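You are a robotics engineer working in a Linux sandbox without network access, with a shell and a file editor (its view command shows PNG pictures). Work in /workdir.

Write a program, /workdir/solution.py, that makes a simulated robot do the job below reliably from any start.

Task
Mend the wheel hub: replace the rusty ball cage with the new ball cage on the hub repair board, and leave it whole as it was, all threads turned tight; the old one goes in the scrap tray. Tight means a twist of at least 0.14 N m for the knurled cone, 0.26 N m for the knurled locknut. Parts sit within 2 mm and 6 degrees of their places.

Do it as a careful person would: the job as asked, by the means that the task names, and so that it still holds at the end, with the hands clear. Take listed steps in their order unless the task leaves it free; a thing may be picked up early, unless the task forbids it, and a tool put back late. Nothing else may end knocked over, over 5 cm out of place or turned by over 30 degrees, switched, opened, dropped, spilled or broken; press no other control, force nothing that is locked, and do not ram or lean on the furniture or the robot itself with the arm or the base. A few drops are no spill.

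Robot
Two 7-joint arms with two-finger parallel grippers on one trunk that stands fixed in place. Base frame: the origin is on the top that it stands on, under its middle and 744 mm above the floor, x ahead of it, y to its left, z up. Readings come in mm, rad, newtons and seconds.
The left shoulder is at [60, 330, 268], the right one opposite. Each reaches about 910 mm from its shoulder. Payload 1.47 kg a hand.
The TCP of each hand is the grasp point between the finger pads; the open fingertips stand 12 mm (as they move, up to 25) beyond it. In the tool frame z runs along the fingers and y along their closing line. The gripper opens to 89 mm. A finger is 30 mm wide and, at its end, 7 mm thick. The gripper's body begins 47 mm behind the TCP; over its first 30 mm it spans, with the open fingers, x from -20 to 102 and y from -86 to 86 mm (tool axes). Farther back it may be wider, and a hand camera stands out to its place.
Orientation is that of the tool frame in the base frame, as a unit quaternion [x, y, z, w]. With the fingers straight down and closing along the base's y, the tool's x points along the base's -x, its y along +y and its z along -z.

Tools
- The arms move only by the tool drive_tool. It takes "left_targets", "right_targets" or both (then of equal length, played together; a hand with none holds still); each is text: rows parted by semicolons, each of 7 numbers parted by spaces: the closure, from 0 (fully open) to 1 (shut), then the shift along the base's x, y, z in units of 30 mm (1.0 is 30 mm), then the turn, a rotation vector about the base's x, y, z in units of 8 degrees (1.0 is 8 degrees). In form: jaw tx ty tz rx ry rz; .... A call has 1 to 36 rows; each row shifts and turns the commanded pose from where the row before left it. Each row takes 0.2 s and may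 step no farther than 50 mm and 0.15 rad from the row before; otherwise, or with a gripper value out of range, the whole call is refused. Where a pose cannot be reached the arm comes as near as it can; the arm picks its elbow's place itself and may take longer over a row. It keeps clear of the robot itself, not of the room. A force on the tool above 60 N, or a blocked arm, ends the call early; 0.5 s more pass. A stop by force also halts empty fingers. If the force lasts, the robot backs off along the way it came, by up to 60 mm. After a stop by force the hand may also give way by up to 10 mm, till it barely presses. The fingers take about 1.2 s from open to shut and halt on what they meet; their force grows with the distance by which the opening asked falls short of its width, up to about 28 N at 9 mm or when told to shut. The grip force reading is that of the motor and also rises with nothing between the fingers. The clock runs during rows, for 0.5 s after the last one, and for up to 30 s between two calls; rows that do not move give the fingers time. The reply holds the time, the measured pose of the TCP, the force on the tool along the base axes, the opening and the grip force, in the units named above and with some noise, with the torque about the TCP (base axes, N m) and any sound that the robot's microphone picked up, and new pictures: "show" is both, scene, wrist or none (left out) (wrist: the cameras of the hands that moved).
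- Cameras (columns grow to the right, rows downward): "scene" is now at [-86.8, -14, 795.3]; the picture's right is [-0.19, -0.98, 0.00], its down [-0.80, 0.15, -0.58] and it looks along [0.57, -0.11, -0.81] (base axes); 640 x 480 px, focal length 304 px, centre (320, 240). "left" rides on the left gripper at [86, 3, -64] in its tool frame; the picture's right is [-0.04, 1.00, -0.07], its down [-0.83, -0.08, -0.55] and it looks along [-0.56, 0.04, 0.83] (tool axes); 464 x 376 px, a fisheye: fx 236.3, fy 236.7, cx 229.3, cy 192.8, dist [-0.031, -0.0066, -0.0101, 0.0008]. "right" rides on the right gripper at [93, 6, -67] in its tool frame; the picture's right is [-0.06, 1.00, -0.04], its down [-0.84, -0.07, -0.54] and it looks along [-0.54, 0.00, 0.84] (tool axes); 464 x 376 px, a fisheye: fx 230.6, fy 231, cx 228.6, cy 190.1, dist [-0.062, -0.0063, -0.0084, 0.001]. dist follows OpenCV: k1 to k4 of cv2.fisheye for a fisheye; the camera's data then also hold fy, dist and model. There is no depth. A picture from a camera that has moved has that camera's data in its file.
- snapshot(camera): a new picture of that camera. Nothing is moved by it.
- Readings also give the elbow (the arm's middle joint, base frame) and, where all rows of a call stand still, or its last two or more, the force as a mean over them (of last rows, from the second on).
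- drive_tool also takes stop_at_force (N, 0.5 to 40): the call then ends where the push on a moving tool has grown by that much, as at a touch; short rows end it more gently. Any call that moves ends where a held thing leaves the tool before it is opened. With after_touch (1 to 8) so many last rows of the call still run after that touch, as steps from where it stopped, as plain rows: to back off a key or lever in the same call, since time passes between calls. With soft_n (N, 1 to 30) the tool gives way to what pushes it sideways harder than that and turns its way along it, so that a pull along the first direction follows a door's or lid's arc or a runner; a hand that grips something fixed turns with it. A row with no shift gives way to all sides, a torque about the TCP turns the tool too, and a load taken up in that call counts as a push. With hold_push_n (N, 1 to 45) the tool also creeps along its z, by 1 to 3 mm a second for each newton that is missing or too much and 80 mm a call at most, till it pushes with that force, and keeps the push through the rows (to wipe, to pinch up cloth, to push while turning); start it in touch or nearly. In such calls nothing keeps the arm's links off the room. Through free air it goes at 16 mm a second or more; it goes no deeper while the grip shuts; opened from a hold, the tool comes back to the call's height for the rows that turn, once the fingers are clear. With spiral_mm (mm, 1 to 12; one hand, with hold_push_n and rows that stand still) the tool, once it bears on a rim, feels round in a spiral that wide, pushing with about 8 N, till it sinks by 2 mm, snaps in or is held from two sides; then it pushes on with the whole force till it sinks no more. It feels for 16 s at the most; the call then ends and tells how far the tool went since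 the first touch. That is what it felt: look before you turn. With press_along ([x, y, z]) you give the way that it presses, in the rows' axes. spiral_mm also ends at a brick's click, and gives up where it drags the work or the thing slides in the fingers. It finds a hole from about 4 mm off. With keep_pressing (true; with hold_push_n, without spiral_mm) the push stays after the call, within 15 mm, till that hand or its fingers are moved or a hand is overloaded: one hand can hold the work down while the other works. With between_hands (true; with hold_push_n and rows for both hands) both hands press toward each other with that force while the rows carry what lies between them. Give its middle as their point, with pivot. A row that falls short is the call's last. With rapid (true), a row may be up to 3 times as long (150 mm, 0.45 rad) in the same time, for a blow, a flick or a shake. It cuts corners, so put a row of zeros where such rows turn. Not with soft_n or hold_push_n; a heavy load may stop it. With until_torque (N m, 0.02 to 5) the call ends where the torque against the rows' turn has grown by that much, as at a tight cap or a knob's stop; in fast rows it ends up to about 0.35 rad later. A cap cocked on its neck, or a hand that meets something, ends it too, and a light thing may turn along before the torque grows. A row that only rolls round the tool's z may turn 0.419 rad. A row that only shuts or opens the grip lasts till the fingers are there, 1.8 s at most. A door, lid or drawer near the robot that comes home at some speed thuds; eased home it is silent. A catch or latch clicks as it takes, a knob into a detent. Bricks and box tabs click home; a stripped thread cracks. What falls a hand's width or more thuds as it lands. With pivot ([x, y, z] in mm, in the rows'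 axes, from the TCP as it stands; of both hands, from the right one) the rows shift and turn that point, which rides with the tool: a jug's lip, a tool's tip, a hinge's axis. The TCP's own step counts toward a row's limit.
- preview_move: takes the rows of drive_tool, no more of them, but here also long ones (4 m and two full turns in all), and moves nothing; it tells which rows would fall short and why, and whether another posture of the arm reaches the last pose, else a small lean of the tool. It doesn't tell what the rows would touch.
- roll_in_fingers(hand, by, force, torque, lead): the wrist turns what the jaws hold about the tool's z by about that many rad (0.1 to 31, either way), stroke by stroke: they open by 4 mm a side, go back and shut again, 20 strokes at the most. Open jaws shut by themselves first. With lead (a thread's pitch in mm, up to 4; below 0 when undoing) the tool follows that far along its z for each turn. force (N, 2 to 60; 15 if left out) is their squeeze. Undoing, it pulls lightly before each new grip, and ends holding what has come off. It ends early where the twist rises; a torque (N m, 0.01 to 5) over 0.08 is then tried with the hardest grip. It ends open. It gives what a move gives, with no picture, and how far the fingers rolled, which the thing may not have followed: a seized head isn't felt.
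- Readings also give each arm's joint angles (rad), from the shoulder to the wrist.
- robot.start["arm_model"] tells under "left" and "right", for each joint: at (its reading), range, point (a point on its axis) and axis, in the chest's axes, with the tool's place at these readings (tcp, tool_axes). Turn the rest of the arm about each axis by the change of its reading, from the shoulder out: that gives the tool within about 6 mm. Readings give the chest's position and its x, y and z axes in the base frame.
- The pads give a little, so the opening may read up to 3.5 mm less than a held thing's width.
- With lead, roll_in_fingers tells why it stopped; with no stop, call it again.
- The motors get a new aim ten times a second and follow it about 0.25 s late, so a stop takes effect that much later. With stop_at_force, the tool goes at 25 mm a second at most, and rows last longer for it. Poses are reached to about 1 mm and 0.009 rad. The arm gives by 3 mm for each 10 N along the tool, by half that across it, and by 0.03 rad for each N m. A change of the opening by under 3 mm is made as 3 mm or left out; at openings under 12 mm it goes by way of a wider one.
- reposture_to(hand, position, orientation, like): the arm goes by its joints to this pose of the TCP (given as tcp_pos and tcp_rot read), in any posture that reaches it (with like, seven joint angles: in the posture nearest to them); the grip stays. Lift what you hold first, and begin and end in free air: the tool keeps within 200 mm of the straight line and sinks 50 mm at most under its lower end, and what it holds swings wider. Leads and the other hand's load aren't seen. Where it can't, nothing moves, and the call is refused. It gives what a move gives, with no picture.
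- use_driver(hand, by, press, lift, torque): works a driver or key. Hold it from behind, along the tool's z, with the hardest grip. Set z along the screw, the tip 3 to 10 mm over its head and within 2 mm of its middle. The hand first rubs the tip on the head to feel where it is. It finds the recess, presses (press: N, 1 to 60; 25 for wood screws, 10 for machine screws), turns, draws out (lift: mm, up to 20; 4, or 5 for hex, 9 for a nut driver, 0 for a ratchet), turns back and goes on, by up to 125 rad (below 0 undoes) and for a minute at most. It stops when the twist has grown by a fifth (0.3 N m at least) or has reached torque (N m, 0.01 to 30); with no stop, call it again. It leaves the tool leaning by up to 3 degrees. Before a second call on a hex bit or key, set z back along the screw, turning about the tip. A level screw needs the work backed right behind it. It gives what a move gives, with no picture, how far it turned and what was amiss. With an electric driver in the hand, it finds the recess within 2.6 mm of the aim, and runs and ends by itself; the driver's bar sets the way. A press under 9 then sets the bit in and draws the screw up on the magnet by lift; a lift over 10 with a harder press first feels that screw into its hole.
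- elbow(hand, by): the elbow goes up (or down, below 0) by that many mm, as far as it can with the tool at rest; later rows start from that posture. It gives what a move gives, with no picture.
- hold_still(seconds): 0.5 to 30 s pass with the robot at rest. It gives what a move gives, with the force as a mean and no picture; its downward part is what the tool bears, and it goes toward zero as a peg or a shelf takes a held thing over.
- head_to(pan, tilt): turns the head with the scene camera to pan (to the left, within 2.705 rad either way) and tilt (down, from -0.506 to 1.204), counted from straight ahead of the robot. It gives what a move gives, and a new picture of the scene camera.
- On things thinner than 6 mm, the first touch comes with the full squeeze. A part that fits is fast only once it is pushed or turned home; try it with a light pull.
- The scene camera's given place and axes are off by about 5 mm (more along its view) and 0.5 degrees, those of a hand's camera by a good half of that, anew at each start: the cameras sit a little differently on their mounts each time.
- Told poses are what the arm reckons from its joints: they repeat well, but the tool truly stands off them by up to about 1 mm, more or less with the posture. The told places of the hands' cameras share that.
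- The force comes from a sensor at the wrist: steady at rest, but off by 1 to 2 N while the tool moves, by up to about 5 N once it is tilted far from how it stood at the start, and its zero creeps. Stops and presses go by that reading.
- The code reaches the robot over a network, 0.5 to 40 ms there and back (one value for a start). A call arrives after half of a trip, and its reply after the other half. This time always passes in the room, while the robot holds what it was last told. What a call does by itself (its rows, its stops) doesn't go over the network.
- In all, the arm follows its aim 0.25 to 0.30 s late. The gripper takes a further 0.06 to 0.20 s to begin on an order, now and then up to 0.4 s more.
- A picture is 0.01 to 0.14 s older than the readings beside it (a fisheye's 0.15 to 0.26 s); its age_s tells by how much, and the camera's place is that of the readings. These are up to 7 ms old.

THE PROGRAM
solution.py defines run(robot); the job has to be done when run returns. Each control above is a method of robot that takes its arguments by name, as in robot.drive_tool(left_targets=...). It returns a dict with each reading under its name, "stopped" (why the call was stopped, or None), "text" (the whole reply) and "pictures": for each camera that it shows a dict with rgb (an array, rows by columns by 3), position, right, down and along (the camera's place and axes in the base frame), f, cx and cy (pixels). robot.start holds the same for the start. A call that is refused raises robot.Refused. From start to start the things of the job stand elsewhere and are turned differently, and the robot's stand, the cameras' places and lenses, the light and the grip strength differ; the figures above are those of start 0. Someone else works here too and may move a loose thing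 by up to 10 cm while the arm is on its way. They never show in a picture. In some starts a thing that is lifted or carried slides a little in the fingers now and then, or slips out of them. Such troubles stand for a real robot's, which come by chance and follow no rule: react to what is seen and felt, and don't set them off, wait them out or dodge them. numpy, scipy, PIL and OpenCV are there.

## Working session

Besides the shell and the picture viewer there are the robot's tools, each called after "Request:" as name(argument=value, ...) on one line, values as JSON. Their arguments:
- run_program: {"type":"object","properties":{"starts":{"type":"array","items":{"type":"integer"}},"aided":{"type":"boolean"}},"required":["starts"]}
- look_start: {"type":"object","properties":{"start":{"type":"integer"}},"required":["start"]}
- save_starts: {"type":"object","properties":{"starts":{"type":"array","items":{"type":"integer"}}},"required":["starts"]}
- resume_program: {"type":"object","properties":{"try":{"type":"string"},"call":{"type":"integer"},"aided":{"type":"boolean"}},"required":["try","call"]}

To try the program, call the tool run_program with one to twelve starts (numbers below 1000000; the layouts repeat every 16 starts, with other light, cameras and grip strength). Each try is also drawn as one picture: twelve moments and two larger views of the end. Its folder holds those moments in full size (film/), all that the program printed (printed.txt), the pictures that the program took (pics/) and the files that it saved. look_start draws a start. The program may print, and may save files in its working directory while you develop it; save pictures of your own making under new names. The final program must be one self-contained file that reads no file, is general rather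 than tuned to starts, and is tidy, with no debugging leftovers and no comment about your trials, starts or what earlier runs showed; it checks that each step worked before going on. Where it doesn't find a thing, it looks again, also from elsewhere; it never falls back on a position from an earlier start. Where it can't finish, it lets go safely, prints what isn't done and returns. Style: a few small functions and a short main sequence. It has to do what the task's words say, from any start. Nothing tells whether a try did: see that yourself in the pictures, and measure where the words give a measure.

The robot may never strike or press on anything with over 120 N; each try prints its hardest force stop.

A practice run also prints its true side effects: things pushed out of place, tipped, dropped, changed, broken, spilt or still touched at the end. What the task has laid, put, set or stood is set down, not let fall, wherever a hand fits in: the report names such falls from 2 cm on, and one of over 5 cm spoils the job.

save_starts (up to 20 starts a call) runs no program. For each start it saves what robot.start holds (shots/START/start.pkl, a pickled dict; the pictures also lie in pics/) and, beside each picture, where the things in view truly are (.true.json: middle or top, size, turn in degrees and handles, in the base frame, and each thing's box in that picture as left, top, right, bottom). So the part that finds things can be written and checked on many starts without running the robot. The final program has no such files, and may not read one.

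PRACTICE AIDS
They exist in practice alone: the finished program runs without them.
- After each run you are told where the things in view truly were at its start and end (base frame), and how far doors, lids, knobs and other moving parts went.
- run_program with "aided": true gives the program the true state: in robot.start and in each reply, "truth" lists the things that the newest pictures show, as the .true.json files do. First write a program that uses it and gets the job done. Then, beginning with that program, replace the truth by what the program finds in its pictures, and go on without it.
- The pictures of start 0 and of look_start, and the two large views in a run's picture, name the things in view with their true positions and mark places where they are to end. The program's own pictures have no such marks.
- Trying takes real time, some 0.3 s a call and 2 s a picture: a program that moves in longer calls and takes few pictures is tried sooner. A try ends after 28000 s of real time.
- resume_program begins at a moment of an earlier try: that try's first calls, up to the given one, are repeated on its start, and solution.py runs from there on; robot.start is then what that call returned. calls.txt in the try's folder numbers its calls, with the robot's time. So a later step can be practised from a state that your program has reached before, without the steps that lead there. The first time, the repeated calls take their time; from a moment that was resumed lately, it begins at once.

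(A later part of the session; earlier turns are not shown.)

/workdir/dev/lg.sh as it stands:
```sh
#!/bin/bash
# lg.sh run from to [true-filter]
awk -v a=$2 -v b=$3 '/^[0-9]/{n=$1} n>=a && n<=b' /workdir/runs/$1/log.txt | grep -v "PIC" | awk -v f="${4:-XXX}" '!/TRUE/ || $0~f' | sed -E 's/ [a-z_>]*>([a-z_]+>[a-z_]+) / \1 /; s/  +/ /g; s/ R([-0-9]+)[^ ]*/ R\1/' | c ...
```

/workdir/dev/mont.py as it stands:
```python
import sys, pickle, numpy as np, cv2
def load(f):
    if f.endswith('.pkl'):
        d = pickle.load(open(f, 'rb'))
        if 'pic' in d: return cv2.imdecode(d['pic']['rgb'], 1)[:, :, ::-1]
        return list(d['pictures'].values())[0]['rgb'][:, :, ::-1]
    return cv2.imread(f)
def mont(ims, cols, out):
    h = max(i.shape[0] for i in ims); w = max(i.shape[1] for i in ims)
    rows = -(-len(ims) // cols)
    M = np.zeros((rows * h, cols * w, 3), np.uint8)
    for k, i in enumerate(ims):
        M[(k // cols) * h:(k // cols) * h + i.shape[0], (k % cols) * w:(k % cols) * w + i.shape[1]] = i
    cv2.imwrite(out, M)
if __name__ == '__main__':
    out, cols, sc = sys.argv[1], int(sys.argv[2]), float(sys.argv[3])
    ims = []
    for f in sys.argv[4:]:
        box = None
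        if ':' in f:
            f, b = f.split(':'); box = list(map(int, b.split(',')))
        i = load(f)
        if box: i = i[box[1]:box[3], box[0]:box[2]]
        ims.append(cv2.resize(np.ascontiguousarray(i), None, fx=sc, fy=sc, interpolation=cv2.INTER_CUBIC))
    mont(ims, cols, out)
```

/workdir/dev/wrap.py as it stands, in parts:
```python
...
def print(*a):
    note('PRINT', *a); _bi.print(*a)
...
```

Request:
run_program(starts=[0,1,4,5,6,7,8,9,10,11,13,14], aided=true)

```text
start 0: the program ran to its end; ended at 1390 s after 863 calls; force stops 0; side effects: none; picture: runs/021_start0/film.png
truly, at the start (base frame, mm): ball cage middle [547.0, -259.0, 23.0], turned 1.0 degrees; hub shell middle [346.0, -234.0, 98.0], turned -12.0 degrees; ball cage middle [346.0, -234.0, 136.0], turned -12.0 degrees; axle spacer middle [346.0, -234.0, 153.0], turned -12.0 degrees; knurled cone middle [346.0, -234.0, 141.0], turned -12.0 degrees; knurled locknut middle [346.0, -234.0, 163.0], turned 59.0 degrees; overhaul scrap top [547.0, -112.0, 13.0], turned -173.0 degrees; wheel hub leaflet middle [321.0, 121.0, 129.0], turned -10.0 degrees; axle stand middle [346.0, -234.0, 90.0], turned -12.0 degrees; hub repair board middle [401.0, -216.0, 21.0], turned 1.0 degrees; scrap tray middle [547.0, -112.0, 22.0], turned -173.0 degrees
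truly, at the end (base frame, mm): ball cage middle [549.0, -261.0, 23.0], turned 25.0 degrees; hub shell middle [347.0, -237.0, 98.0], turned -12.0 degrees; knurled cone middle [347.0, -237.0, 141.0], turned 164.0 degrees; knurled locknut middle [347.0, -237.0, 162.0], turned 157.0 degrees; overhaul scrap top [547.0, -114.0, 13.0], turned -173.0 degrees; axle stand middle [347.0, -237.0, 90.0], turned -12.0 degrees; wheel hub leaflet middle [321.0, 121.0, 129.0], turned -10.0 degrees; hub repair board middle [402.0, -218.0, 21.0], turned 2.0 degrees; scrap tray middle [547.0, -114.0, 22.0], turned -173.0 degrees

start 1: the program ran to its end; ended at 486 s after 341 calls; force stops 0; side effects: none; picture: runs/021_start1/film.png
truly, at the start (base frame, mm): ball cage middle [508.0, -258.0, 22.0], turned 173.0 degrees; hub shell middle [320.0, -238.0, 86.0], turned -13.0 degrees; ball cage middle [320.0, -238.0, 119.0], turned -13.0 degrees; knurled cone middle [320.0, -238.0, 124.0], turned -13.0 degrees; knurled locknut middle [320.0, -238.0, 142.0], turned -13.0 degrees; overhaul scrap top [495.0, -128.0, 12.0], turned -177.0 degrees; wheel hub leaflet middle [319.0, 87.0, 126.0], turned 4.0 degrees; scrap tray middle [495.0, -128.0, 22.0], turned -177.0 degrees; axle stand middle [320.0, -238.0, 80.0], turned -13.0 degrees; hub repair board middle [369.0, -217.0, 20.0], turned 1.0 degrees
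truly, at the end (base frame, mm): ball cage middle [508.0, -259.0, 22.0], turned 173.0 degrees; hub shell middle [333.0, -109.0, 33.0], turned -24.0 degrees; ball cage middle [449.0, -17.0, 0.0], turned 138.0 degrees; axle spacer middle [412.0, -178.0, 12.0], turned -13.0 degrees; knurled cone middle [446.0, -320.0, 15.0], turned 149.0 degrees; knurled locknut middle [417.0, -286.0, 12.0], turned 147.0 degrees; rusty ball cage middle [321.0, -239.0, 54.0], turned -13.0 degrees; overhaul scrap top [495.0, -129.0, 12.0], turned -177.0 degrees; axle stand middle [321.0, -239.0, 80.0], turned -13.0 degrees; hub repair board middle [370.0, -218.0, 20.0], turned 1.0 degrees; scrap tray middle [495.0, -129.0, 22.0], turned -177.0 degrees; wheel hub leaflet middle [319.0, 87.0, 126.0], turned 4.0 degrees

start 4: the program ran to its end; ended at 425 s after 297 calls; force stops 2, the hardest at 71 N; side effects: none; picture: runs/021_start4/film.png
truly, at the start (base frame, mm): hub shell middle [350.0, -197.0, 95.0], turned -7.0 degrees; ball cage middle [567.0, -211.0, 25.0], turned 4.0 degrees; axle spacer middle [350.0, -197.0, 147.0], turned -7.0 degrees; knurled cone middle [350.0, -197.0, 136.0], turned 116.0 degrees; knurled locknut middle [350.0, -197.0, 157.0], turned 80.0 degrees; rusty ball cage middle [350.0, -197.0, 130.0], turned -7.0 degrees; overhaul scrap top [496.0, -309.0, 15.0], turned 82.0 degrees; wheel hub leaflet middle [355.0, 154.0, 123.0], turned 3.0 degrees; axle stand middle [350.0, -197.0, 87.0], turned -7.0 degrees; hub repair board middle [419.0, -177.0, 23.0], turned 5.0 degrees; scrap tray middle [496.0, -309.0, 24.0], turned 82.0 degrees
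truly, at the end (base frame, mm): hub shell middle [350.0, -198.0, 95.0], turned -7.0 degrees; ball cage middle [567.0, -211.0, 25.0], turned 4.0 degrees; axle spacer middle [452.0, -162.0, 15.0], turned -8.0 degrees; knurled cone middle [494.0, -133.0, 18.0], turned -168.0 degrees; knurled locknut middle [434.0, 56.0, 11.0], turned -87.0 degrees; rusty ball cage middle [350.0, -198.0, 130.0], turned -7.0 degrees; overhaul scrap top [496.0, -310.0, 15.0], turned 83.0 degrees; axle stand middle [350.0, -198.0, 87.0], turned -7.0 degrees; hub repair board middle [419.0, -178.0, 23.0], turned 5.0 degrees; wheel hub leaflet middle [355.0, 154.0, 123.0], turned 3.0 degrees; scrap tray middle [496.0, -310.0, 24.0], turned 83.0 degrees
stopped in row 4 (right hand): the arm was blocked (hand on the other arm); the commanded pose is now the measured one)

start 5: the program ran to its end; ended at 655 s after 418 calls; force stops 0; side effects: none; picture: runs/021_start5/film.png
truly, at the start (base frame, mm): ball cage middle [520.0, -218.0, 22.0], turned 6.0 degrees; hub shell middle [335.0, -230.0, 91.0], turned 4.0 degrees; knurled cone middle [335.0, -230.0, 131.0], turned 4.0 degrees; knurled locknut middle [335.0, -230.0, 150.0], turned -151.0 degrees; overhaul scrap top [451.0, -136.0, 13.0], turned -142.0 degrees; wheel hub leaflet middle [361.0, 131.0, 137.0], turned -2.0 degrees; axle stand middle [335.0, -230.0, 84.0], turned 4.0 degrees; scrap tray middle [451.0, -136.0, 22.0], turned -142.0 degrees; hub repair board middle [385.0, -195.0, 20.0], turned 8.0 degrees
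truly, at the end (base frame, mm): ball cage middle [524.0, -218.0, 23.0], turned 6.0 degrees; hub shell middle [336.0, -231.0, 91.0], turned 4.0 degrees; ball cage middle [336.0, -231.0, 125.0], turned 4.0 degrees; axle spacer middle [447.0, -236.0, 13.0], turned 11.0 degrees; knurled cone middle [477.0, -273.0, 16.0], turned 169.0 degrees; knurled locknut middle [455.0, -291.0, 13.0], turned 4.0 degrees; overhaul scrap top [452.0, -136.0, 13.0], turned -142.0 degrees; wheel hub leaflet middle [361.0, 131.0, 137.0], turned -2.0 degrees; axle stand middle [336.0, -231.0, 84.0], turned 4.0 degrees; hub repair board middle [386.0, -195.0, 20.0], turned 8.0 degrees; scrap tray middle [452.0, -136.0, 22.0], turned -142.0 degrees

start 6: the program ran to its end; ended at 2157 s after 1319 calls; force stops 0; side effects: overhaul locknut was dropped, not set down; picture: runs/021_start6/film.png
truly, at the start (base frame, mm): hub shell middle [324.0, -206.0, 86.0], turned 16.0 degrees; ball cage middle [525.0, -240.0, 19.0], turned -4.0 degrees; knurled cone middle [324.0, -206.0, 125.0], turned 16.0 degrees; knurled locknut middle [324.0, -206.0, 145.0], turned 164.0 degrees; rusty ball cage middle [324.0, -206.0, 120.0], turned 16.0 degrees; overhaul scrap top [508.0, -118.0, 10.0], turned -180.0 degrees; wheel hub leaflet middle [403.0, 144.0, 117.0], turned 1.0 degrees; scrap tray middle [508.0, -118.0, 21.0], turned -180.0 degrees; axle stand middle [324.0, -206.0, 79.0], turned 16.0 degrees; hub repair board middle [389.0, -200.0, 17.0], turned 1.0 degrees
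truly, at the end (base frame, mm): hub shell middle [327.0, -210.0, 87.0], turned -17.0 degrees; ball cage middle [526.0, -242.0, 19.0], turned -3.0 degrees; axle spacer middle [422.0, -270.0, 10.0], turned 168.0 degrees; knurled cone middle [327.0, -210.0, 130.0], turned -46.0 degrees; knurled locknut middle [375.0, -251.0, 10.0], turned -54.0 degrees; rusty ball cage middle [327.0, -210.0, 120.0], turned 55.0 degrees; overhaul scrap top [483.0, -102.0, 10.0], turned 178.0 degrees; wheel hub leaflet middle [403.0, 144.0, 117.0], turned 1.0 degrees; axle stand middle [327.0, -211.0, 79.0], turned 16.0 degrees; hub repair board middle [390.0, -203.0, 17.0], turned 2.0 degrees; scrap tray middle [483.0, -102.0, 21.0], turned 178.0 degrees
Trouble: the locknut sticks.
Not confirmed: the pads slip on the cone before 0.14 N m is felt.
Trouble: the spacer does not go onto the axle.
Trouble: the spacer did not get to its seat.
Trouble: the spacer does not go onto the axle.
join([step.__name__.replace('_', ' '), *(f'the {part.name}' for part in parts)]))
<run_path>.Trouble: put on the spacer

start 7: the program ran to its end; ended at 1536 s after 928 calls; force stops 0; side effects: none; picture: runs/021_start7/film.png
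truly, at the start (base frame, mm): ball cage middle [564.0, -197.0, 20.0], turned 5.0 degrees; hub shell middle [351.0, -202.0, 94.0], turned -7.0 degrees; ball cage middle [351.0, -202.0, 130.0], turned -7.0 degrees; axle spacer middle [351.0, -202.0, 147.0], turned -7.0 degrees; knurled cone middle [351.0, -202.0, 136.0], turned -7.0 degrees; knurled locknut middle [351.0, -202.0, 157.0], turned 75.0 degrees; overhaul scrap top [550.0, -111.0, 10.0], turned 34.0 degrees; wheel hub leaflet middle [389.0, 134.0, 119.0], turned 19.0 degrees; scrap tray middle [550.0, -111.0, 21.0], turned 34.0 degrees; hub repair board middle [425.0, -165.0, 18.0], turned 5.0 degrees; axle stand middle [351.0, -202.0, 86.0], turned -7.0 degrees
truly, at the end (base frame, mm): ball cage middle [565.0, -199.0, 20.0], turned 5.0 degrees; hub shell middle [352.0, -205.0, 94.0], turned -8.0 degrees; ball cage middle [352.0, -205.0, 130.0], turned -9.0 degrees; axle spacer middle [352.0, -205.0, 147.0], turned 38.0 degrees; knurled cone middle [352.0, -205.0, 136.0], turned -18.0 degrees; knurled locknut middle [352.0, -205.0, 156.0], turned 136.0 degrees; overhaul scrap top [551.0, -112.0, 10.0], turned 34.0 degrees; axle stand middle [352.0, -205.0, 86.0], turned -7.0 degrees; wheel hub leaflet middle [389.0, 134.0, 119.0], turned 19.0 degrees; hub repair board middle [426.0, -167.0, 18.0], turned 5.0 degrees; scrap tray middle [551.0, -112.0, 21.0], turned 34.0 degrees

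start 8: the program ran to its end; ended at 1625 s after 1055 calls; force stops 0; side effects: none; picture: runs/021_start8/film.png
truly, at the start (base frame, mm): ball cage middle [507.0, -309.0, 22.0], turned -5.0 degrees; hub shell middle [323.0, -254.0, 97.0], turned 1.0 degrees; ball cage middle [323.0, -254.0, 134.0], turned 1.0 degrees; knurled cone middle [323.0, -254.0, 140.0], turned 1.0 degrees; knurled locknut middle [323.0, -254.0, 160.0], turned 1.0 degrees; overhaul scrap top [513.0, -226.0, 13.0], turned -178.0 degrees; wheel hub leaflet middle [408.0, 77.0, 129.0], turned -5.0 degrees; axle stand middle [323.0, -254.0, 90.0], turned 1.0 degrees; hub repair board middle [373.0, -253.0, 20.0], turned -5.0 degrees; scrap tray middle [513.0, -226.0, 24.0], turned -178.0 degrees
truly, at the end (base frame, mm): ball cage middle [507.0, -311.0, 22.0], turned -5.0 degrees; hub shell middle [324.0, -256.0, 97.0], turned 2.0 degrees; knurled cone middle [324.0, -256.0, 140.0], turned -32.0 degrees; knurled locknut middle [324.0, -256.0, 160.0], turned 32.0 degrees; overhaul scrap top [514.0, -228.0, 13.0], turned -178.0 degrees; axle stand middle [324.0, -256.0, 90.0], turned 2.0 degrees; hub repair board middle [373.0, -255.0, 20.0], turned -5.0 degrees; wheel hub leaflet middle [408.0, 77.0, 129.0], turned -5.0 degrees; scrap tray middle [514.0, -228.0, 24.0], turned -178.0 degrees; bicycle bell middle [253.0, 428.0, 43.0], turned 43.0 degrees

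start 9: the program ran to its end; ended at 1774 s after 1156 calls; force stops 0; side effects: none; picture: runs/021_start9/film.png
truly, at the start (base frame, mm): ball cage middle [539.0, -189.0, 22.0], turned 7.0 degrees; hub shell middle [342.0, -173.0, 93.0], turned 9.0 degrees; knurled cone middle [342.0, -173.0, 134.0], turned 9.0 degrees; knurled locknut middle [342.0, -173.0, 153.0], turned 9.0 degrees; overhaul scrap top [522.0, -84.0, 13.0], turned 121.0 degrees; wheel hub leaflet middle [316.0, 143.0, 121.0], turned 20.0 degrees; axle stand middle [342.0, -173.0, 86.0], turned 9.0 degrees; scrap tray middle [522.0, -84.0, 23.0], turned 121.0 degrees; hub repair board middle [403.0, -162.0, 20.0], turned 7.0 degrees
truly, at the end (base frame, mm): ball cage middle [541.0, -191.0, 22.0], turned 7.0 degrees; hub shell middle [343.0, -175.0, 93.0], turned 10.0 degrees; axle spacer middle [480.0, -230.0, 13.0], turned -31.0 degrees; knurled cone middle [343.0, -175.0, 134.0], turned -140.0 degrees; knurled locknut middle [499.0, -220.0, 17.0], turned 61.0 degrees; overhaul scrap top [487.0, -71.0, 32.0], turned 114.0 degrees; wheel hub leaflet middle [316.0, 143.0, 121.0], turned 20.0 degrees; axle stand middle [343.0, -175.0, 86.0], turned 10.0 degrees; hub repair board middle [404.0, -164.0, 20.0], turned 7.0 degrees; scrap tray middle [487.0, -71.0, 23.0], turned 114.0 degrees
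Trouble: the fingers do not get hold of the spacer.
Trouble: the right hand does not get there (stopped in row 4 (right hand): the held thing left the tool; the commanded pose is now the measured one).
Trouble: the fingers do not get hold of the spacer.
join([step.__name__.replace('_', ' '), *(f'the {part.name}' for part in parts)]))
<run_path>.Trouble: put on the spacer

start 10: the program ran to its end; ended at 1680 s after 1012 calls; force stops 0; side effects: none; picture: runs/021_start10/film.png
truly, at the start (base frame, mm): ball cage middle [565.0, -239.0, 15.0], turned -9.0 degrees; hub shell middle [332.0, -214.0, 80.0], turned -4.0 degrees; knurled cone middle [332.0, -214.0, 117.0], turned -4.0 degrees; knurled locknut middle [332.0, -214.0, 136.0], turned 146.0 degrees; overhaul scrap top [555.0, -306.0, 6.0], turned -8.0 degrees; wheel hub leaflet middle [311.0, 60.0, 114.0], turned -3.0 degrees; axle stand middle [332.0, -214.0, 73.0], turned -4.0 degrees; hub repair board middle [427.0, -195.0, 13.0], turned 0.0 degrees
truly, at the end (base frame, mm): ball cage middle [566.0, -240.0, 15.0], turned -9.0 degrees; hub shell middle [333.0, -217.0, 80.0], turned -5.0 degrees; knurled cone middle [333.0, -217.0, 117.0], turned 165.0 degrees; knurled locknut middle [333.0, -217.0, 135.0], turned 86.0 degrees; overhaul scrap top [558.0, -309.0, 6.0], turned -8.0 degrees; axle stand middle [333.0, -217.0, 73.0], turned -4.0 degrees; wheel hub leaflet middle [306.0, 64.0, 114.0], turned -2.0 degrees; scrap tray middle [558.0, -309.0, 15.0], turned -8.0 degrees; hub repair board middle [428.0, -197.0, 13.0], turned 0.0 degrees

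start 11: the program ran to its end; ended at 377 s after 258 calls; force stops 0; side effects: overhaul board is still touched; overhaul axle is still touched; picture: runs/021_start11/film.png
truly, at the start (base frame, mm): hub shell middle [362.0, -230.0, 95.0], turned -6.0 degrees; ball cage middle [568.0, -258.0, 26.0], turned -1.0 degrees; knurled cone middle [362.0, -230.0, 135.0], turned -6.0 degrees; knurled locknut middle [362.0, -230.0, 155.0], turned -128.0 degrees; overhaul scrap top [553.0, -163.0, 16.0], turned -82.0 degrees; wheel hub leaflet middle [412.0, 118.0, 140.0], turned -1.0 degrees; axle stand middle [362.0, -230.0, 88.0], turned -6.0 degrees; hub repair board middle [422.0, -209.0, 24.0], turned -1.0 degrees
truly, at the end (base frame, mm): hub shell middle [363.0, -231.0, 95.0], turned -6.0 degrees; ball cage middle [569.0, -258.0, 26.0], turned -1.0 degrees; axle spacer middle [502.0, -313.0, 16.0], turned -6.0 degrees; knurled cone middle [510.0, -260.0, 19.0], turned 166.0 degrees; knurled locknut middle [494.0, -278.0, 16.0], turned 54.0 degrees; overhaul scrap top [554.0, -164.0, 16.0], turned -82.0 degrees; axle stand middle [363.0, -231.0, 88.0], turned -6.0 degrees; hub repair board middle [423.0, -209.0, 24.0], turned -1.0 degrees; scrap tray middle [554.0, -164.0, 27.0], turned -82.0 degrees; wheel hub leaflet middle [412.0, 118.0, 140.0], turned -1.0 degrees; folded blue t-shirt middle [804.0, -62.0, 29.0]; folded blue t-shirt middle [804.0, -57.0, 50.0]; folded blue t-shirt middle [808.0, -55.0, 9.0]
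ouble(f'the fingers do not get hold of the {part.name}')
<run_path>.Trouble: the fingers do not get hold of the locknut

start 13: the program ran to its end; ended at 3457 s after 2161 calls; force stops 0; side effects: none; picture: runs/021_start13/film.png
truly, at the start (base frame, mm): hub shell middle [360.0, -217.0, 91.0], turned -16.0 degrees; ball cage middle [560.0, -250.0, 24.0], turned 19.0 degrees; axle spacer middle [360.0, -217.0, 141.0], turned -16.0 degrees; knurled cone middle [360.0, -217.0, 130.0], turned -16.0 degrees; knurled locknut middle [360.0, -217.0, 148.0], turned -16.0 degrees; rusty ball cage middle [360.0, -217.0, 125.0], turned -16.0 degrees; overhaul scrap top [531.0, -136.0, 14.0], turned -94.0 degrees; wheel hub leaflet middle [391.0, 151.0, 125.0], turned -9.0 degrees; scrap tray middle [531.0, -136.0, 24.0], turned -94.0 degrees; axle stand middle [360.0, -217.0, 84.0], turned -16.0 degrees; hub repair board middle [416.0, -203.0, 23.0], turned 0.0 degrees
truly, at the end (base frame, mm): hub shell middle [363.0, -221.0, 91.0], turned -15.0 degrees; ball cage middle [562.0, -252.0, 24.0], turned 20.0 degrees; knurled cone middle [363.0, -222.0, 130.0], turned -127.0 degrees; knurled locknut middle [363.0, -222.0, 149.0], turned 83.0 degrees; rusty ball cage middle [363.0, -221.0, 125.0], turned -15.0 degrees; overhaul scrap top [533.0, -138.0, 14.0], turned -94.0 degrees; axle stand middle [363.0, -222.0, 84.0], turned -15.0 degrees; wheel hub leaflet middle [391.0, 151.0, 125.0], turned -9.0 degrees; hub repair board middle [418.0, -206.0, 23.0], turned 0.0 degrees; scrap tray middle [533.0, -138.0, 24.0], turned -94.0 degrees
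Trouble: the fingers do not get hold of the cone.
Trouble: the fingers do not get hold of the cone.
Trouble: the spacer does not go onto the axle.

start 14: the program ran to its end; ended at 1537 s after 948 calls; force stops 0; side effects: none; picture: runs/021_start14/film.png
truly, at the start (base frame, mm): hub shell middle [319.0, -221.0, 86.0], turned -17.0 degrees; ball cage middle [546.0, -244.0, 20.0], turned 167.0 degrees; axle spacer middle [319.0, -221.0, 134.0], turned -17.0 degrees; knurled cone middle [319.0, -221.0, 124.0], turned 125.0 degrees; knurled locknut middle [319.0, -221.0, 142.0], turned -71.0 degrees; rusty ball cage middle [319.0, -221.0, 119.0], turned -17.0 degrees; overhaul scrap top [554.0, -135.0, 11.0], turned 104.0 degrees; wheel hub leaflet middle [425.0, 81.0, 125.0], turned 9.0 degrees; scrap tray middle [554.0, -135.0, 22.0], turned 104.0 degrees; hub repair board middle [412.0, -202.0, 18.0], turned 0.0 degrees; axle stand middle [319.0, -221.0, 79.0], turned -17.0 degrees; folded blue t-shirt middle [824.0, -56.0, 46.0]
truly, at the end (base frame, mm): hub shell middle [319.0, -223.0, 86.0], turned -17.0 degrees; ball cage middle [547.0, -246.0, 20.0], turned 167.0 degrees; axle spacer middle [319.0, -223.0, 134.0], turned 24.0 degrees; knurled cone middle [319.0, -223.0, 124.0], turned -129.0 degrees; knurled locknut middle [319.0, -223.0, 142.0], turned 0.0 degrees; rusty ball cage middle [319.0, -223.0, 118.0], turned -17.0 degrees; overhaul scrap top [555.0, -137.0, 11.0], turned 104.0 degrees; axle stand middle [319.0, -223.0, 79.0], turned -17.0 degrees; wheel hub leaflet middle [425.0, 81.0, 125.0], turned 9.0 degrees; hub repair board middle [413.0, -203.0, 18.0], turned 0.0 degrees; scrap tray middle [555.0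, -137.0, 22.0], turned 104.0 degrees
```

```bash
cd /workdir; cat > dev/res.py <<'E'
import sys,re
for r in sys.argv[1:]:
    out='';st=[];n=0
    for l in open(f'/workdir/runs/{r}/log.txt'):
        if l[0].isdigit(): n=l.split()[0]
        if l.startswith('# STRAY'):
            v=[float(x) for x in re.findall(r'-?[0-9.]+',l)]; st.append(v)
            if len(st)==3: b=max(st,key=lambda v:v[1]); out+=' @%s S%.2f(%d,%d,%d)'%(n,b[1],*b[2:]); st=[]
        elif l.startswith('# LIES'): out+=' L'+l.split()[-1]
        elif l.startswith('# RESULT'): out+='\n   => '+re.sub(r'\.(?=[ \],])|array|[()]','',re.sub(r'  +',' ',l[9:]))
        elif l.startswith('# PRINT'): out+=' @%s !%s'%(n,l[17:60].strip())
    print('==',r,out.rstrip())
E
python dev/res.py 021_start{0,1,4,5,6,7,8,9,10,13,14}
```

```text
== 021_start0  @296 S0.56(457,-269,14) L25.5 L25.2
   => locknut 275 [110 -32 5] tilt 180 -> [111 36 5] tilt 180 [111 36 0] 100
 @396 S0.77(504,-273,14) L26.9 L26.9
   => cone 375 [157 -36 8] tilt 0 -> [111 -18 8] tilt 0 [111 -19 0] 82
 @481 S0.77(497,-271,14) L14.7 @535 S0.60(455,-270,14) L26.2 L15.0 @577 S0.65(453,-287,14) L26.2 L26.2
   => cone 460 [150 -35 8] tilt 180 -> [112 -12 8] tilt 0 [111 -11 0] 238
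== 021_start1 
   => shell 0.35561808421020014 ['ball cage', [187, -20, 13], 0, 'hub shell', [ 12, 130, 24], 90, 'ball cage', [128, 222, -9], 0, 'rusty ball cage', [-0, -0, 45], 0]
== 021_start4 
   => locknut 260 trouble the left hand does not get there out of reach
 @292 S0.17(429,58,4)
   => locknut 295 trouble the right hand does not get there stopped in row 5 left hand: the force on the tool passed its limit at 71 N the readings are from after the stop hand on the other arm; the commanded pose is now the measured one
 @297 !n row 4 (right hand): the arm was blocked (
== 021_start5  @297 S0.72(415,-275,14) L0.0
   => locknut 326 trouble the right hand does not get there stopped in row 2 right hand: the held thing left the tool; the commanded pose is now the measured one
 @358 S0.66(477,-225,14) L0.0
   => locknut 414 trouble the right hand does not get there stopped in row 2 right hand: the held thing left the tool; the commanded pose is now the measured one
== 021_start6  @123 !the locknut sticks. @162 S0.00(124,-506,0) @396 S0.66(372,-250,11)
   => locknut 375 [ 51 -43 4] tilt 180 -> [ 49 -41 4] tilt 180 [ 49 -40 0] 127
 @517 S0.78(453,-223,11) L0.0 @571 S0.81(392,-96,11) L13.3 @625 S0.67(435,-205,11) L24.1 L13.6 @667 S0.72(434,-219,11) L24.1 L24.1
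   => cone 496 [130 -15 7] tilt 180 -> [111 25 7] tilt 0 [111 26 0] 314
 @752 S0.76(462,-172,11)
   => cone 731 [140 35 7] tilt 180 -> [139 33 7] tilt 180 [138 34 0] 115
 @992 !rmed: the pads slip on the cone before 0.14 @1038 !the spacer does not go onto the axle. @1088 S0.67(421,-271,11) L17.1 L17.1 @1197 !the spacer did not get to its seat. @1232 S0.68(423,-269,11) L17.1 L17.1 @1304 !the spacer does not go onto the axle. @1319 !p.__name__.replace('_', ' '), *(f'the {part
== 021_start7  @296 S0.59(389,-214,32) L25.1 L25.1
   => locknut 275 [ 41 -11 25] tilt 0 -> [111 -18 4] tilt 0 [109 -17 0] 78
 @379 S0.66(439,-177,11) L14.8 @431 S0.50(503,-211,11) L25.8 L25.8
   => cone 358 [93 27 13] tilt 90 -> [152 -8 8] tilt 0 [150 -7 0] 127
 @500 S0.49(468,-195,11) L14.1 @554 S0.76(462,-131,11) L14.4 @592 S0.71(458,-151,11) L25.8 L14.8 @634 S0.72(456,-166,11) L25.8 L25.5
   => cone 479 [117 7 12] tilt 159 -> [107 36 8] tilt 0 [105 36 0] 249
== 021_start8  @315 S0.65(400,-342,14) L25.2 L25.2
   => locknut 294 [ 80 -87 4] tilt 180 -> [110 98 4] tilt 180 [110 97 0] 82
 @400 S0.60(451,-304,14) L25.5 L28.0 @458 S0.56(538,-394,14) L26.9 L15.0 @500 S0.52(535,-421,2) L14.3 @554 S0.52(542,-392,14) L26.2 L14.7 @596 S0.53(543,-407,14) L25.9 L25.9
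   => cone 379 [132 -50 10] tilt 38 -> [ 217 -115 7] tilt 0 [ 215 -116 0] 377
 @681 S0.62(567,-357,14) L14.3 @735 S0.52(432,-326,14) L25.9 L14.7 @777 S0.51(424,-340,14) L25.9 L25.9
   => cone 660 [ 249 -103 7] tilt 180 -> [111 -49 7] tilt 0 [109 -48 0] 225
== 021_start9  @310 S0.46(419,-160,35)
   => locknut 321 trouble the right hand does not get there out of reach
 @364 S0.45(448,-225,14) L23.9 L8.0 @422 S0.45(493,-220,35) L24.8 L25.2
   => locknut 343 [111 -49 12] tilt 90 -> [147 -47 10] tilt 150 [143 -47 0] 139
 @494 S0.74(487,-152,14) L14.1 @567 S0.48(446,-207,14) L24.8 L14.1 @609 S0.54(442,-227,14) L24.8 L24.8
   => cone 473 [148 21 7] tilt 180 -> [111 -11 7] tilt 0 [109 -12 0] 261
 @694 S0.77(461,-165,14) L14.1 @748 S0.49(454,-225,14) L25.2 L14.1 @806 S0.54(447,-217,14) L24.8 L24.8
   => cone 673 [123 10 7] tilt 180 -> [106 -43 7] tilt 0 [104 -43 0] 227
 @948 !the fingers do not get hold of the spacer. @987 S0.49(590,-107,35) @1025 !the right hand does not get there (stopped @1060 S0.53(478,-65,35) @1152 !the fingers do not get hold of the spacer. @1156 !p.__name__.replace('_', ' '), *(f'the {part
== 021_start10  @290 S0.73(411,-246,7) L22.0 L22.0
   => locknut 269 [ 83 -32 4] tilt 180 -> [147 74 4] tilt 180 [146 74 0] 76
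 @373 S0.62(527,2,-4) L22.8 L22.8
   => cone 352 [198 218 -3] tilt 38 -> [110 28 6] tilt 0 [109 28 0] 94
 @465 S0.76(424,-200,7) L12.7 @517 S0.76(492,-191,7) L12.7 @555 S0.76(475,-191,7) L12.7 @593 S0.61(474,-215,7) L23.2 L13.2
   => cone 628 trouble the right hand does not get there stopped in row 2 right hand: the held thing left the tool; the commanded pose is now the measured one
 @660 S0.67(493,-192,7) L23.2 L13.2 @718 S0.77(443,-203,7) L22.8 L22.8
   => cone 639 [163 24 12] tilt 90 -> [111 12 6] tilt 0 [110 13 0] 141
== 021_start13  @303 S0.58(395,-241,37) L23.3 L23.3
   => locknut 282 [ 33 -23 24] tilt 0 -> [111 -4 4] tilt 0 [112 -5 0] 75
 @386 S0.64(449,-284,16) L0.0 @440 S0.73(416,-295,16) L13.3 @492 S0.50(492,-290,16) L24.1 L13.7 @534 S0.27(471,-305,16) L13.7 @594 S0.51(472,-276,4) L0.0 @660 S0.72(509,-309,16) L23.7 L23.7
   => cone 365 [ 89 -67 7] tilt 180 -> [141 -48 15] tilt 0 [141 -49 0] 522
 @745 S0.75(498,-264,16) L13.3 @799 S0.58(485,-333,16) L24.1 L13.7 @841 S0.62(482,-372,4) L13.3 @895 S0.59(490,-333,16) L24.1 L13.7 @937 S0.62(489,-348,16) L24.1 L24.1
   => cone 724 [139 -47 7] tilt 180 -> [131 -92 7] tilt 0 [216 -92 0] 377
 @1012 !the fingers do not get hold of the cone. @1051 S0.57(576,-311,16) L0.0 @1105 S0.49(471,-298,16) L24.1 L0.0 @1169 S0.53(447,-310,4) L0.0 @1230 S0.49(469,-300,16) L15.5 @1284 S0.63(497,-271,16) L0.0 @1350 S0.67(469,-314,16) L24.1 L14.4 @1408 S0.64(472,-288,16) L13.3 @1446 S0.56(485,-373,4) L0.0 @1525 !the fingers do not get hold of the cone. @1564 S0.56(470,-279,4) L0.0 @1618 S0.55(440,-315,16) L24.4 L14.1 @1676 S0.67(498,-332,16) L23.7 L24.1 @1826 !the spacer does not go onto the axle. @1876 S0.67(452,-280,16) L15.2 L18.9 @1934 S0.67(496,-326,16) L7.8 @1972 S0.67(494,-343,16) L17.0 L17.0
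== 021_start14  @284 S0.63(417,-271,13) L22.8 L22.8
   => locknut 263 [100 -49 4] tilt 180 -> [124 107 4] tilt 180 [124 107 0] 82
 @369 S0.54(356,-202,34) L23.6 L23.6
   => cone 348 [35 19 26] tilt 0 -> [132 52 7] tilt 0 [131 52 0] 72
 @452 S0.70(415,-170,13) L23.9 L20.3 @510 S0.63(448,-284,13) L13.1 @548 S0.54(444,-309,13) L23.2 L13.1 @606 S0.57(448,-282,13) L0.0 @644 S0.70(475,-197,13) L23.2 L23.2
   => cone 431 [96 49 12] tilt 90 -> [130 -45 7] tilt 0 [130 -45 0] 371
```

```bash
cd /workdir && grep -v "TRUE\|PIC" runs/021_start4/log.txt | awk '$1>=252 && $1<=262' | cut -c1-200; grep AXLE runs/021_start4/log.txt | cut -c1-130;  python dev/mont.py /tmp/m.png 2 1 runs/021_start4/film/10*.png runs/021_start4/film/11*.png; ls runs/021_start4/film | tail -3; grep "LEFT" runs/021_start4/log.txt | head -4 | cut -c1-140
```

```text
252 370s drop>rise>move 455.8,-212.2,216.6 R127.6,0.1,-0.1 F-0.3,0.4,0.1 T-0.01 g23.9/27.8  
253 372s drop>move 425.6,-206.7,216.3 R179.9,-11.5,-0.1 F-0.2,0.6,0.1 T0.01 g23.9/27.9  
254 373s drop>jaws 425.7,-206.7,216.5 R179.8,-11.6,0 F-0.4,0.6,0.2 T0.01 g30/0.2  heard: thud
255 374s drop>let_go>jaws 425.7,-206.7,216.6 R179.8,-11.6,0 F-0.5,0.6,0.3 T0.01 g38/0  
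256 375s drop>let_go>rest>move 424.8,-206.8,284.8 R179.9,-11.3,-0.1 F-0.6,0.4,0.2 T0 g38/0.1  
257 377s drop>let_go>rest>move 404.4,-330.7,340.3 R179.9,-11.3,-0.2 F-0.7,0.9,0.5 T0.02 g38/0  
258 378s drop>let_go>rest>reposture reposture_to 399.8,-330.1,339.7 R-179.8,-0,0.1 F-0.2,0.7,0.2 T-0.01 g38/0  
259 380s drop>let_go>free_stand LEFT 290.5,-159.5,70.8 R59.6,-0.2,-39.7 F2.6,-1.5,0.4 T0 g0/22.2  
260 382s drop>let_go>free_stand>move LEFT 284.3,-101.3,226.9 R59.3,-0.1,-39.8 F2.6,-1.4,0.4 T0 g0/22.8  
261 383s drop>let_go>jaws 399.9,-330,339.7 R-179.8,-0.1,0.1 F-0.1,0.7,0.2 T-0.01 g46/0  
262 384s drop>let_go>rest>move 399.9,-330,339.7 R-179.8,-0.1,0.1 F-0.2,0.6,0.2 T-0.01 g46/0  
# AXLE [ 350.23 -197.18    0.  ] [1.5  0.23 0.  ] [ 0.19 -0.47  0.23  2.63  0.13  0.98  0.33] [ 1.2  1.6 19.3]
# AXLE [ 350.12 -197.83    0.  ] [-0.11 -0.65  0.  ] [ 0.14 -0.48  0.28  2.63  0.15  0.98  0.3 ] [ 2.1 -0.4 19.4]
# AXLE [ 350.02 -197.62    0.  ] [-0.1   0.21  0.  ] [ 0.13 -0.48  0.29  2.64  0.16  0.97  0.3 ] [ 2.4 -0.7 19.4]
09_287s.png
10_355s.png
11_425s.png
4 8s survey>move LEFT 391.2,-11.4,414.5 R-0.1,0,0 F-0.1,-0.1,-0.2 T-0.01 g88.9/0.2  
5 10s survey>move LEFT 359.6,170.6,414.6 R-0.1,-0,-0.1 F0,0,-0.1 T-0.01 g88.9/0.1  
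57 74s take_off>hold_stand>move LEFT 287.8,-73.2,367.1 R0.1,0.1,0.2 F-0.1,0,-0.1 T0.01 g0/22.9  
58 77s take_off>hold_stand>reposture reposture_to LEFT 284.3,-105.6,240.5 R59,0.1,-40.1 F2.4,-1.1,0.6 T-0.02 g0/22.7  
```

View /tmp/m.png

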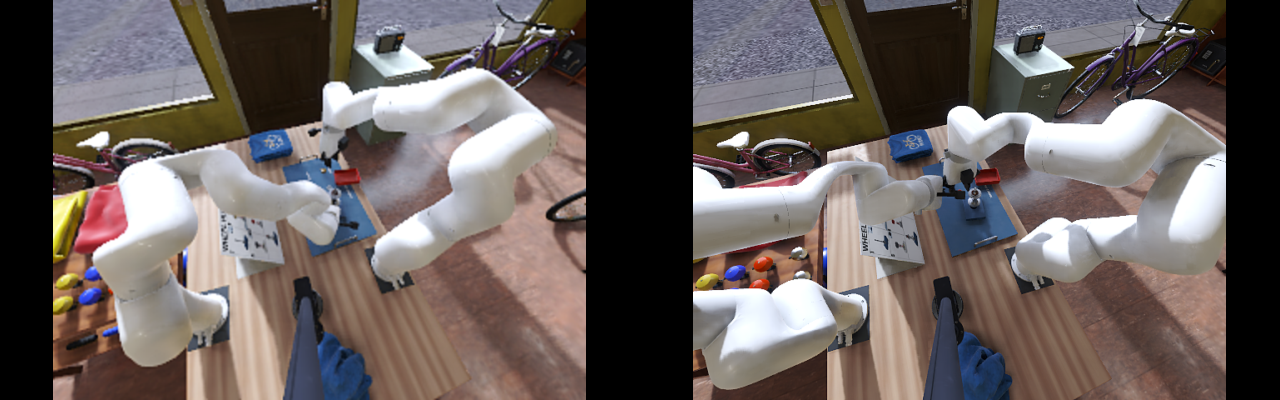

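```bash
cd /workdir && sed -i 's/ | cut -c1-/ | sed -E "s\/ T-?[0-9.]+ g\/ g\/; s\/ [0-9]+s \/ \/; s\/ saf=[0-9.]+\/\/; s\/TRUE (knurled |axle )?\/\/; s\/ yaw [-0-9.]+\/\/" | cut -c1-/' dev/lg.sh; echo == 5; grep -m4 SPOT runs/021_start5/log.txt | tail -3;  dev/lg.sh 021_start5 277 279 x 100 | grep SPOT; awk '$1=="297"{exit} /TRUE (knurled|axle sp)/{a[$3]=$0} END{for(k in a)print a[k]}' runs/021_start5/log.txt; dev/lg.sh 021_start5 301 322 "locknut|cone|spacer" 100 | grep -v "roll\|rise"; echo == 6; dev/lg.sh 021_start6 755 775 "cone|tray" 100 | grep -E "TOUCH|/2|^ "; dev/lg.sh 021_start6 400 430 "nut|stand" 100 | grep -E "/2|^ "; dev/lg.sh 021_start6 119 123 "nut" 120
```

```text
== 5
# SPOT [ 95. -52.   0.] 38.3938
# SPOT [108.  -5.   0.] 38.3938
# SPOT [141. -42.   0.] 35.378296
# SPOT [142. 21. 0.] 29.572094
    TRUE axle spacer 443 -236 13 yaw 11.0 tilt 0
    TRUE knurled locknut 418 -275 13 yaw 33.0 tilt 180
    TRUE knurled cone 477 -273 16 yaw 169.0 tilt 0
301 pick_up>feel 424.5,-280.8,58.2 R151 F0.3,-0.5,-0.3 g40/0.1 
302 pick_up>feel 424.7,-280.8,37.4 R151 F-0.1,-0.3,0.7 g40/0.4 row 9: TOUCH
303 pick_up>jaws 424.9,-281.2,38.4 R151 F0.1,-1.6,2.6 g23.3/27.5 
 locknut 417 -276 13 tilt 180
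304 lift>feel 424.4,-281.3,189.2 R151 F0.4,-0.6,-0.3 g23.3/27.5 
 locknut 416 -276 164 tilt 180
 locknut 416 -276 176 tilt 180
306 rescue>move 487,-215,200.3 R151 F0.2,-0.6,-0.1 g23.3/28 
 locknut 479 -210 175 tilt 180
307 hover>move 486.7,-215.3,200.5 R151 F0.2,-0.6,-0.3 g23.3/28.1 
 locknut 478 -211 176 tilt 180
308 hover>move 486.8,-216.1,42.8 R151 F0.6,-0.6,0 g23.3/27.5 
 locknut 478 -211 18 tilt 180
309 park>feel 486.5,-215.8,38.2 R151 F0,-0.5,0.6 g23.3/27.8 row 6: TOUCH
 locknut 478 -211 13 tilt 180
310 park>jaws 486.5,-215.8,38.2 R151 F0.2,-0.4,-0.1 g37.4/0.1 
312 hover>move 477.3,-210,201.4 R-90 F0.1,-0.2,0.1 g37.4/0.1 
313 hover>move 477.7,-209.8,68.1 R-90 F0.2,-0.5,-0.3 g37.4/0.1 
314 pinch>jaws 477.5,-209.7,68.5 R-90 F0.1,-0.5,0 g37.4/0 
316 lies_right>pinch 478.5,-209.7,41.2 R-90 F0.1,-0.2,0.9 g37.4/0.1 row 7: TOUCH
317 pinch>jaws 477.5,-209.8,41.1 R-90 F0,-0.2,1.1 g0/20.6 
 locknut 483 -211 13 tilt 180
# LIES 270 0.0
 locknut 482 -212 13 tilt 180
319 lies_right>jaws 477.7,-209.9,41.3 R-179 F0.1,-0.8,-0.1 g36.6/0 
 locknut 482 -223 13 tilt 180
320 lies_right>move 476.5,-211,78.6 R-179 F0.2,-0.8,0.1 g36.6/0.1 
321 hover>move 476.6,-211.2,78.4 R-89 F0.2,-0.7,-0.1 g36.6/0 
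322 hover>move 476.6,-211.1,78.3 R-90 F0.2,-0.6,-0.2 g36.6/0.1 
== 6
757 pick_up>feel 463.5,-172,59.7 R90 F0.2,-0.1,1.4 g40/0 row 29: TOUCH
 cone 465 -178 13 tilt 180
 scrap tray 509 -125 22 tilt 2
760 pick_up>feel 462,-180.6,59.4 R90 F0,0.2,1 g40/0.1 row 3: TOUCH
 scrap tray 509 -125 21 tilt 0
761 pick_up>jaws 462.4,-180.1,59.7 R90 F1.1,-0.7,2.3 g0/21.8 
 scrap tray 497 -125 21 tilt 0
 scrap tray 480 -125 21 tilt 0
765 pick_up>feel 462.9,-174.8,59.4 R90 F-0.4,-0.3,3.5 g40/0.3 row 3: TOUCH
 scrap tray 481 -120 21 tilt 0
770 pick_up>feel 463.2,-171.5,34.4 R179 F0.1,-0.6,0.8 g40/0 row 10: TOUCH
771 pick_up>jaws 463.5,-171.3,35.3 R179 F0.9,0.3,2.5 g27.3/27.5 
 cone 465 -173 13 tilt 180
 scrap tray 481 -120 21 tilt 0
 cone 465 -173 13 tilt 180
 scrap tray 481 -116 21 tilt 0
402 pick_up>jaws 381.9,-257.5,46.9 R138 F0.2,-0.1,0.2 g0/22.5 
408 pick_up>jaws 386.9,-263.2,43.1 R138 F0.1,-0.2,-0.2 g0/22.7 
414 pick_up>jaws 375.5,-252.8,50.8 R138 F0,-0.1,-0.1 g0/22.9 
422 pick_up>jaws 383.9,-251.8,53.9 R172 F0,-0.4,-0.1 g0/22.7 
428 pick_up>jaws 391,-252.9,51.7 R172 F0.1,-0.3,-0.2 g0/22.6 
119 unscrew>grip 323.6,-207.1,168.8 R14 F-0.2,-0.3,-0.1 g30.7/0.1 
120 grip>jaws 323.4,-206.7,168.8 R14 F-0.5,1.7,0 g23.2/28.6 
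121 unscrew>roll 323.9,-206.7,169.5 R-75 F0.9,2.2,0 g23.2/27.6 until_torque=0.1 
 locknut 324 -207 150 tilt 0
122 unscrew>feel 323.5,-206.7,175 R-75 F0,-0.1,-0.4 g23.2/28.4 
 locknut 324 -207 155 tilt 0
123 lift>feel 323.9,-206.4,187.6 R-75 F0.1,-0.2,-0.3 g0/11.6 row 3: the held thing left the tool; the commanded pose is 
 locknut 324 -207 150 tilt 0
# PRINT Trouble: the locknut sticks.
```

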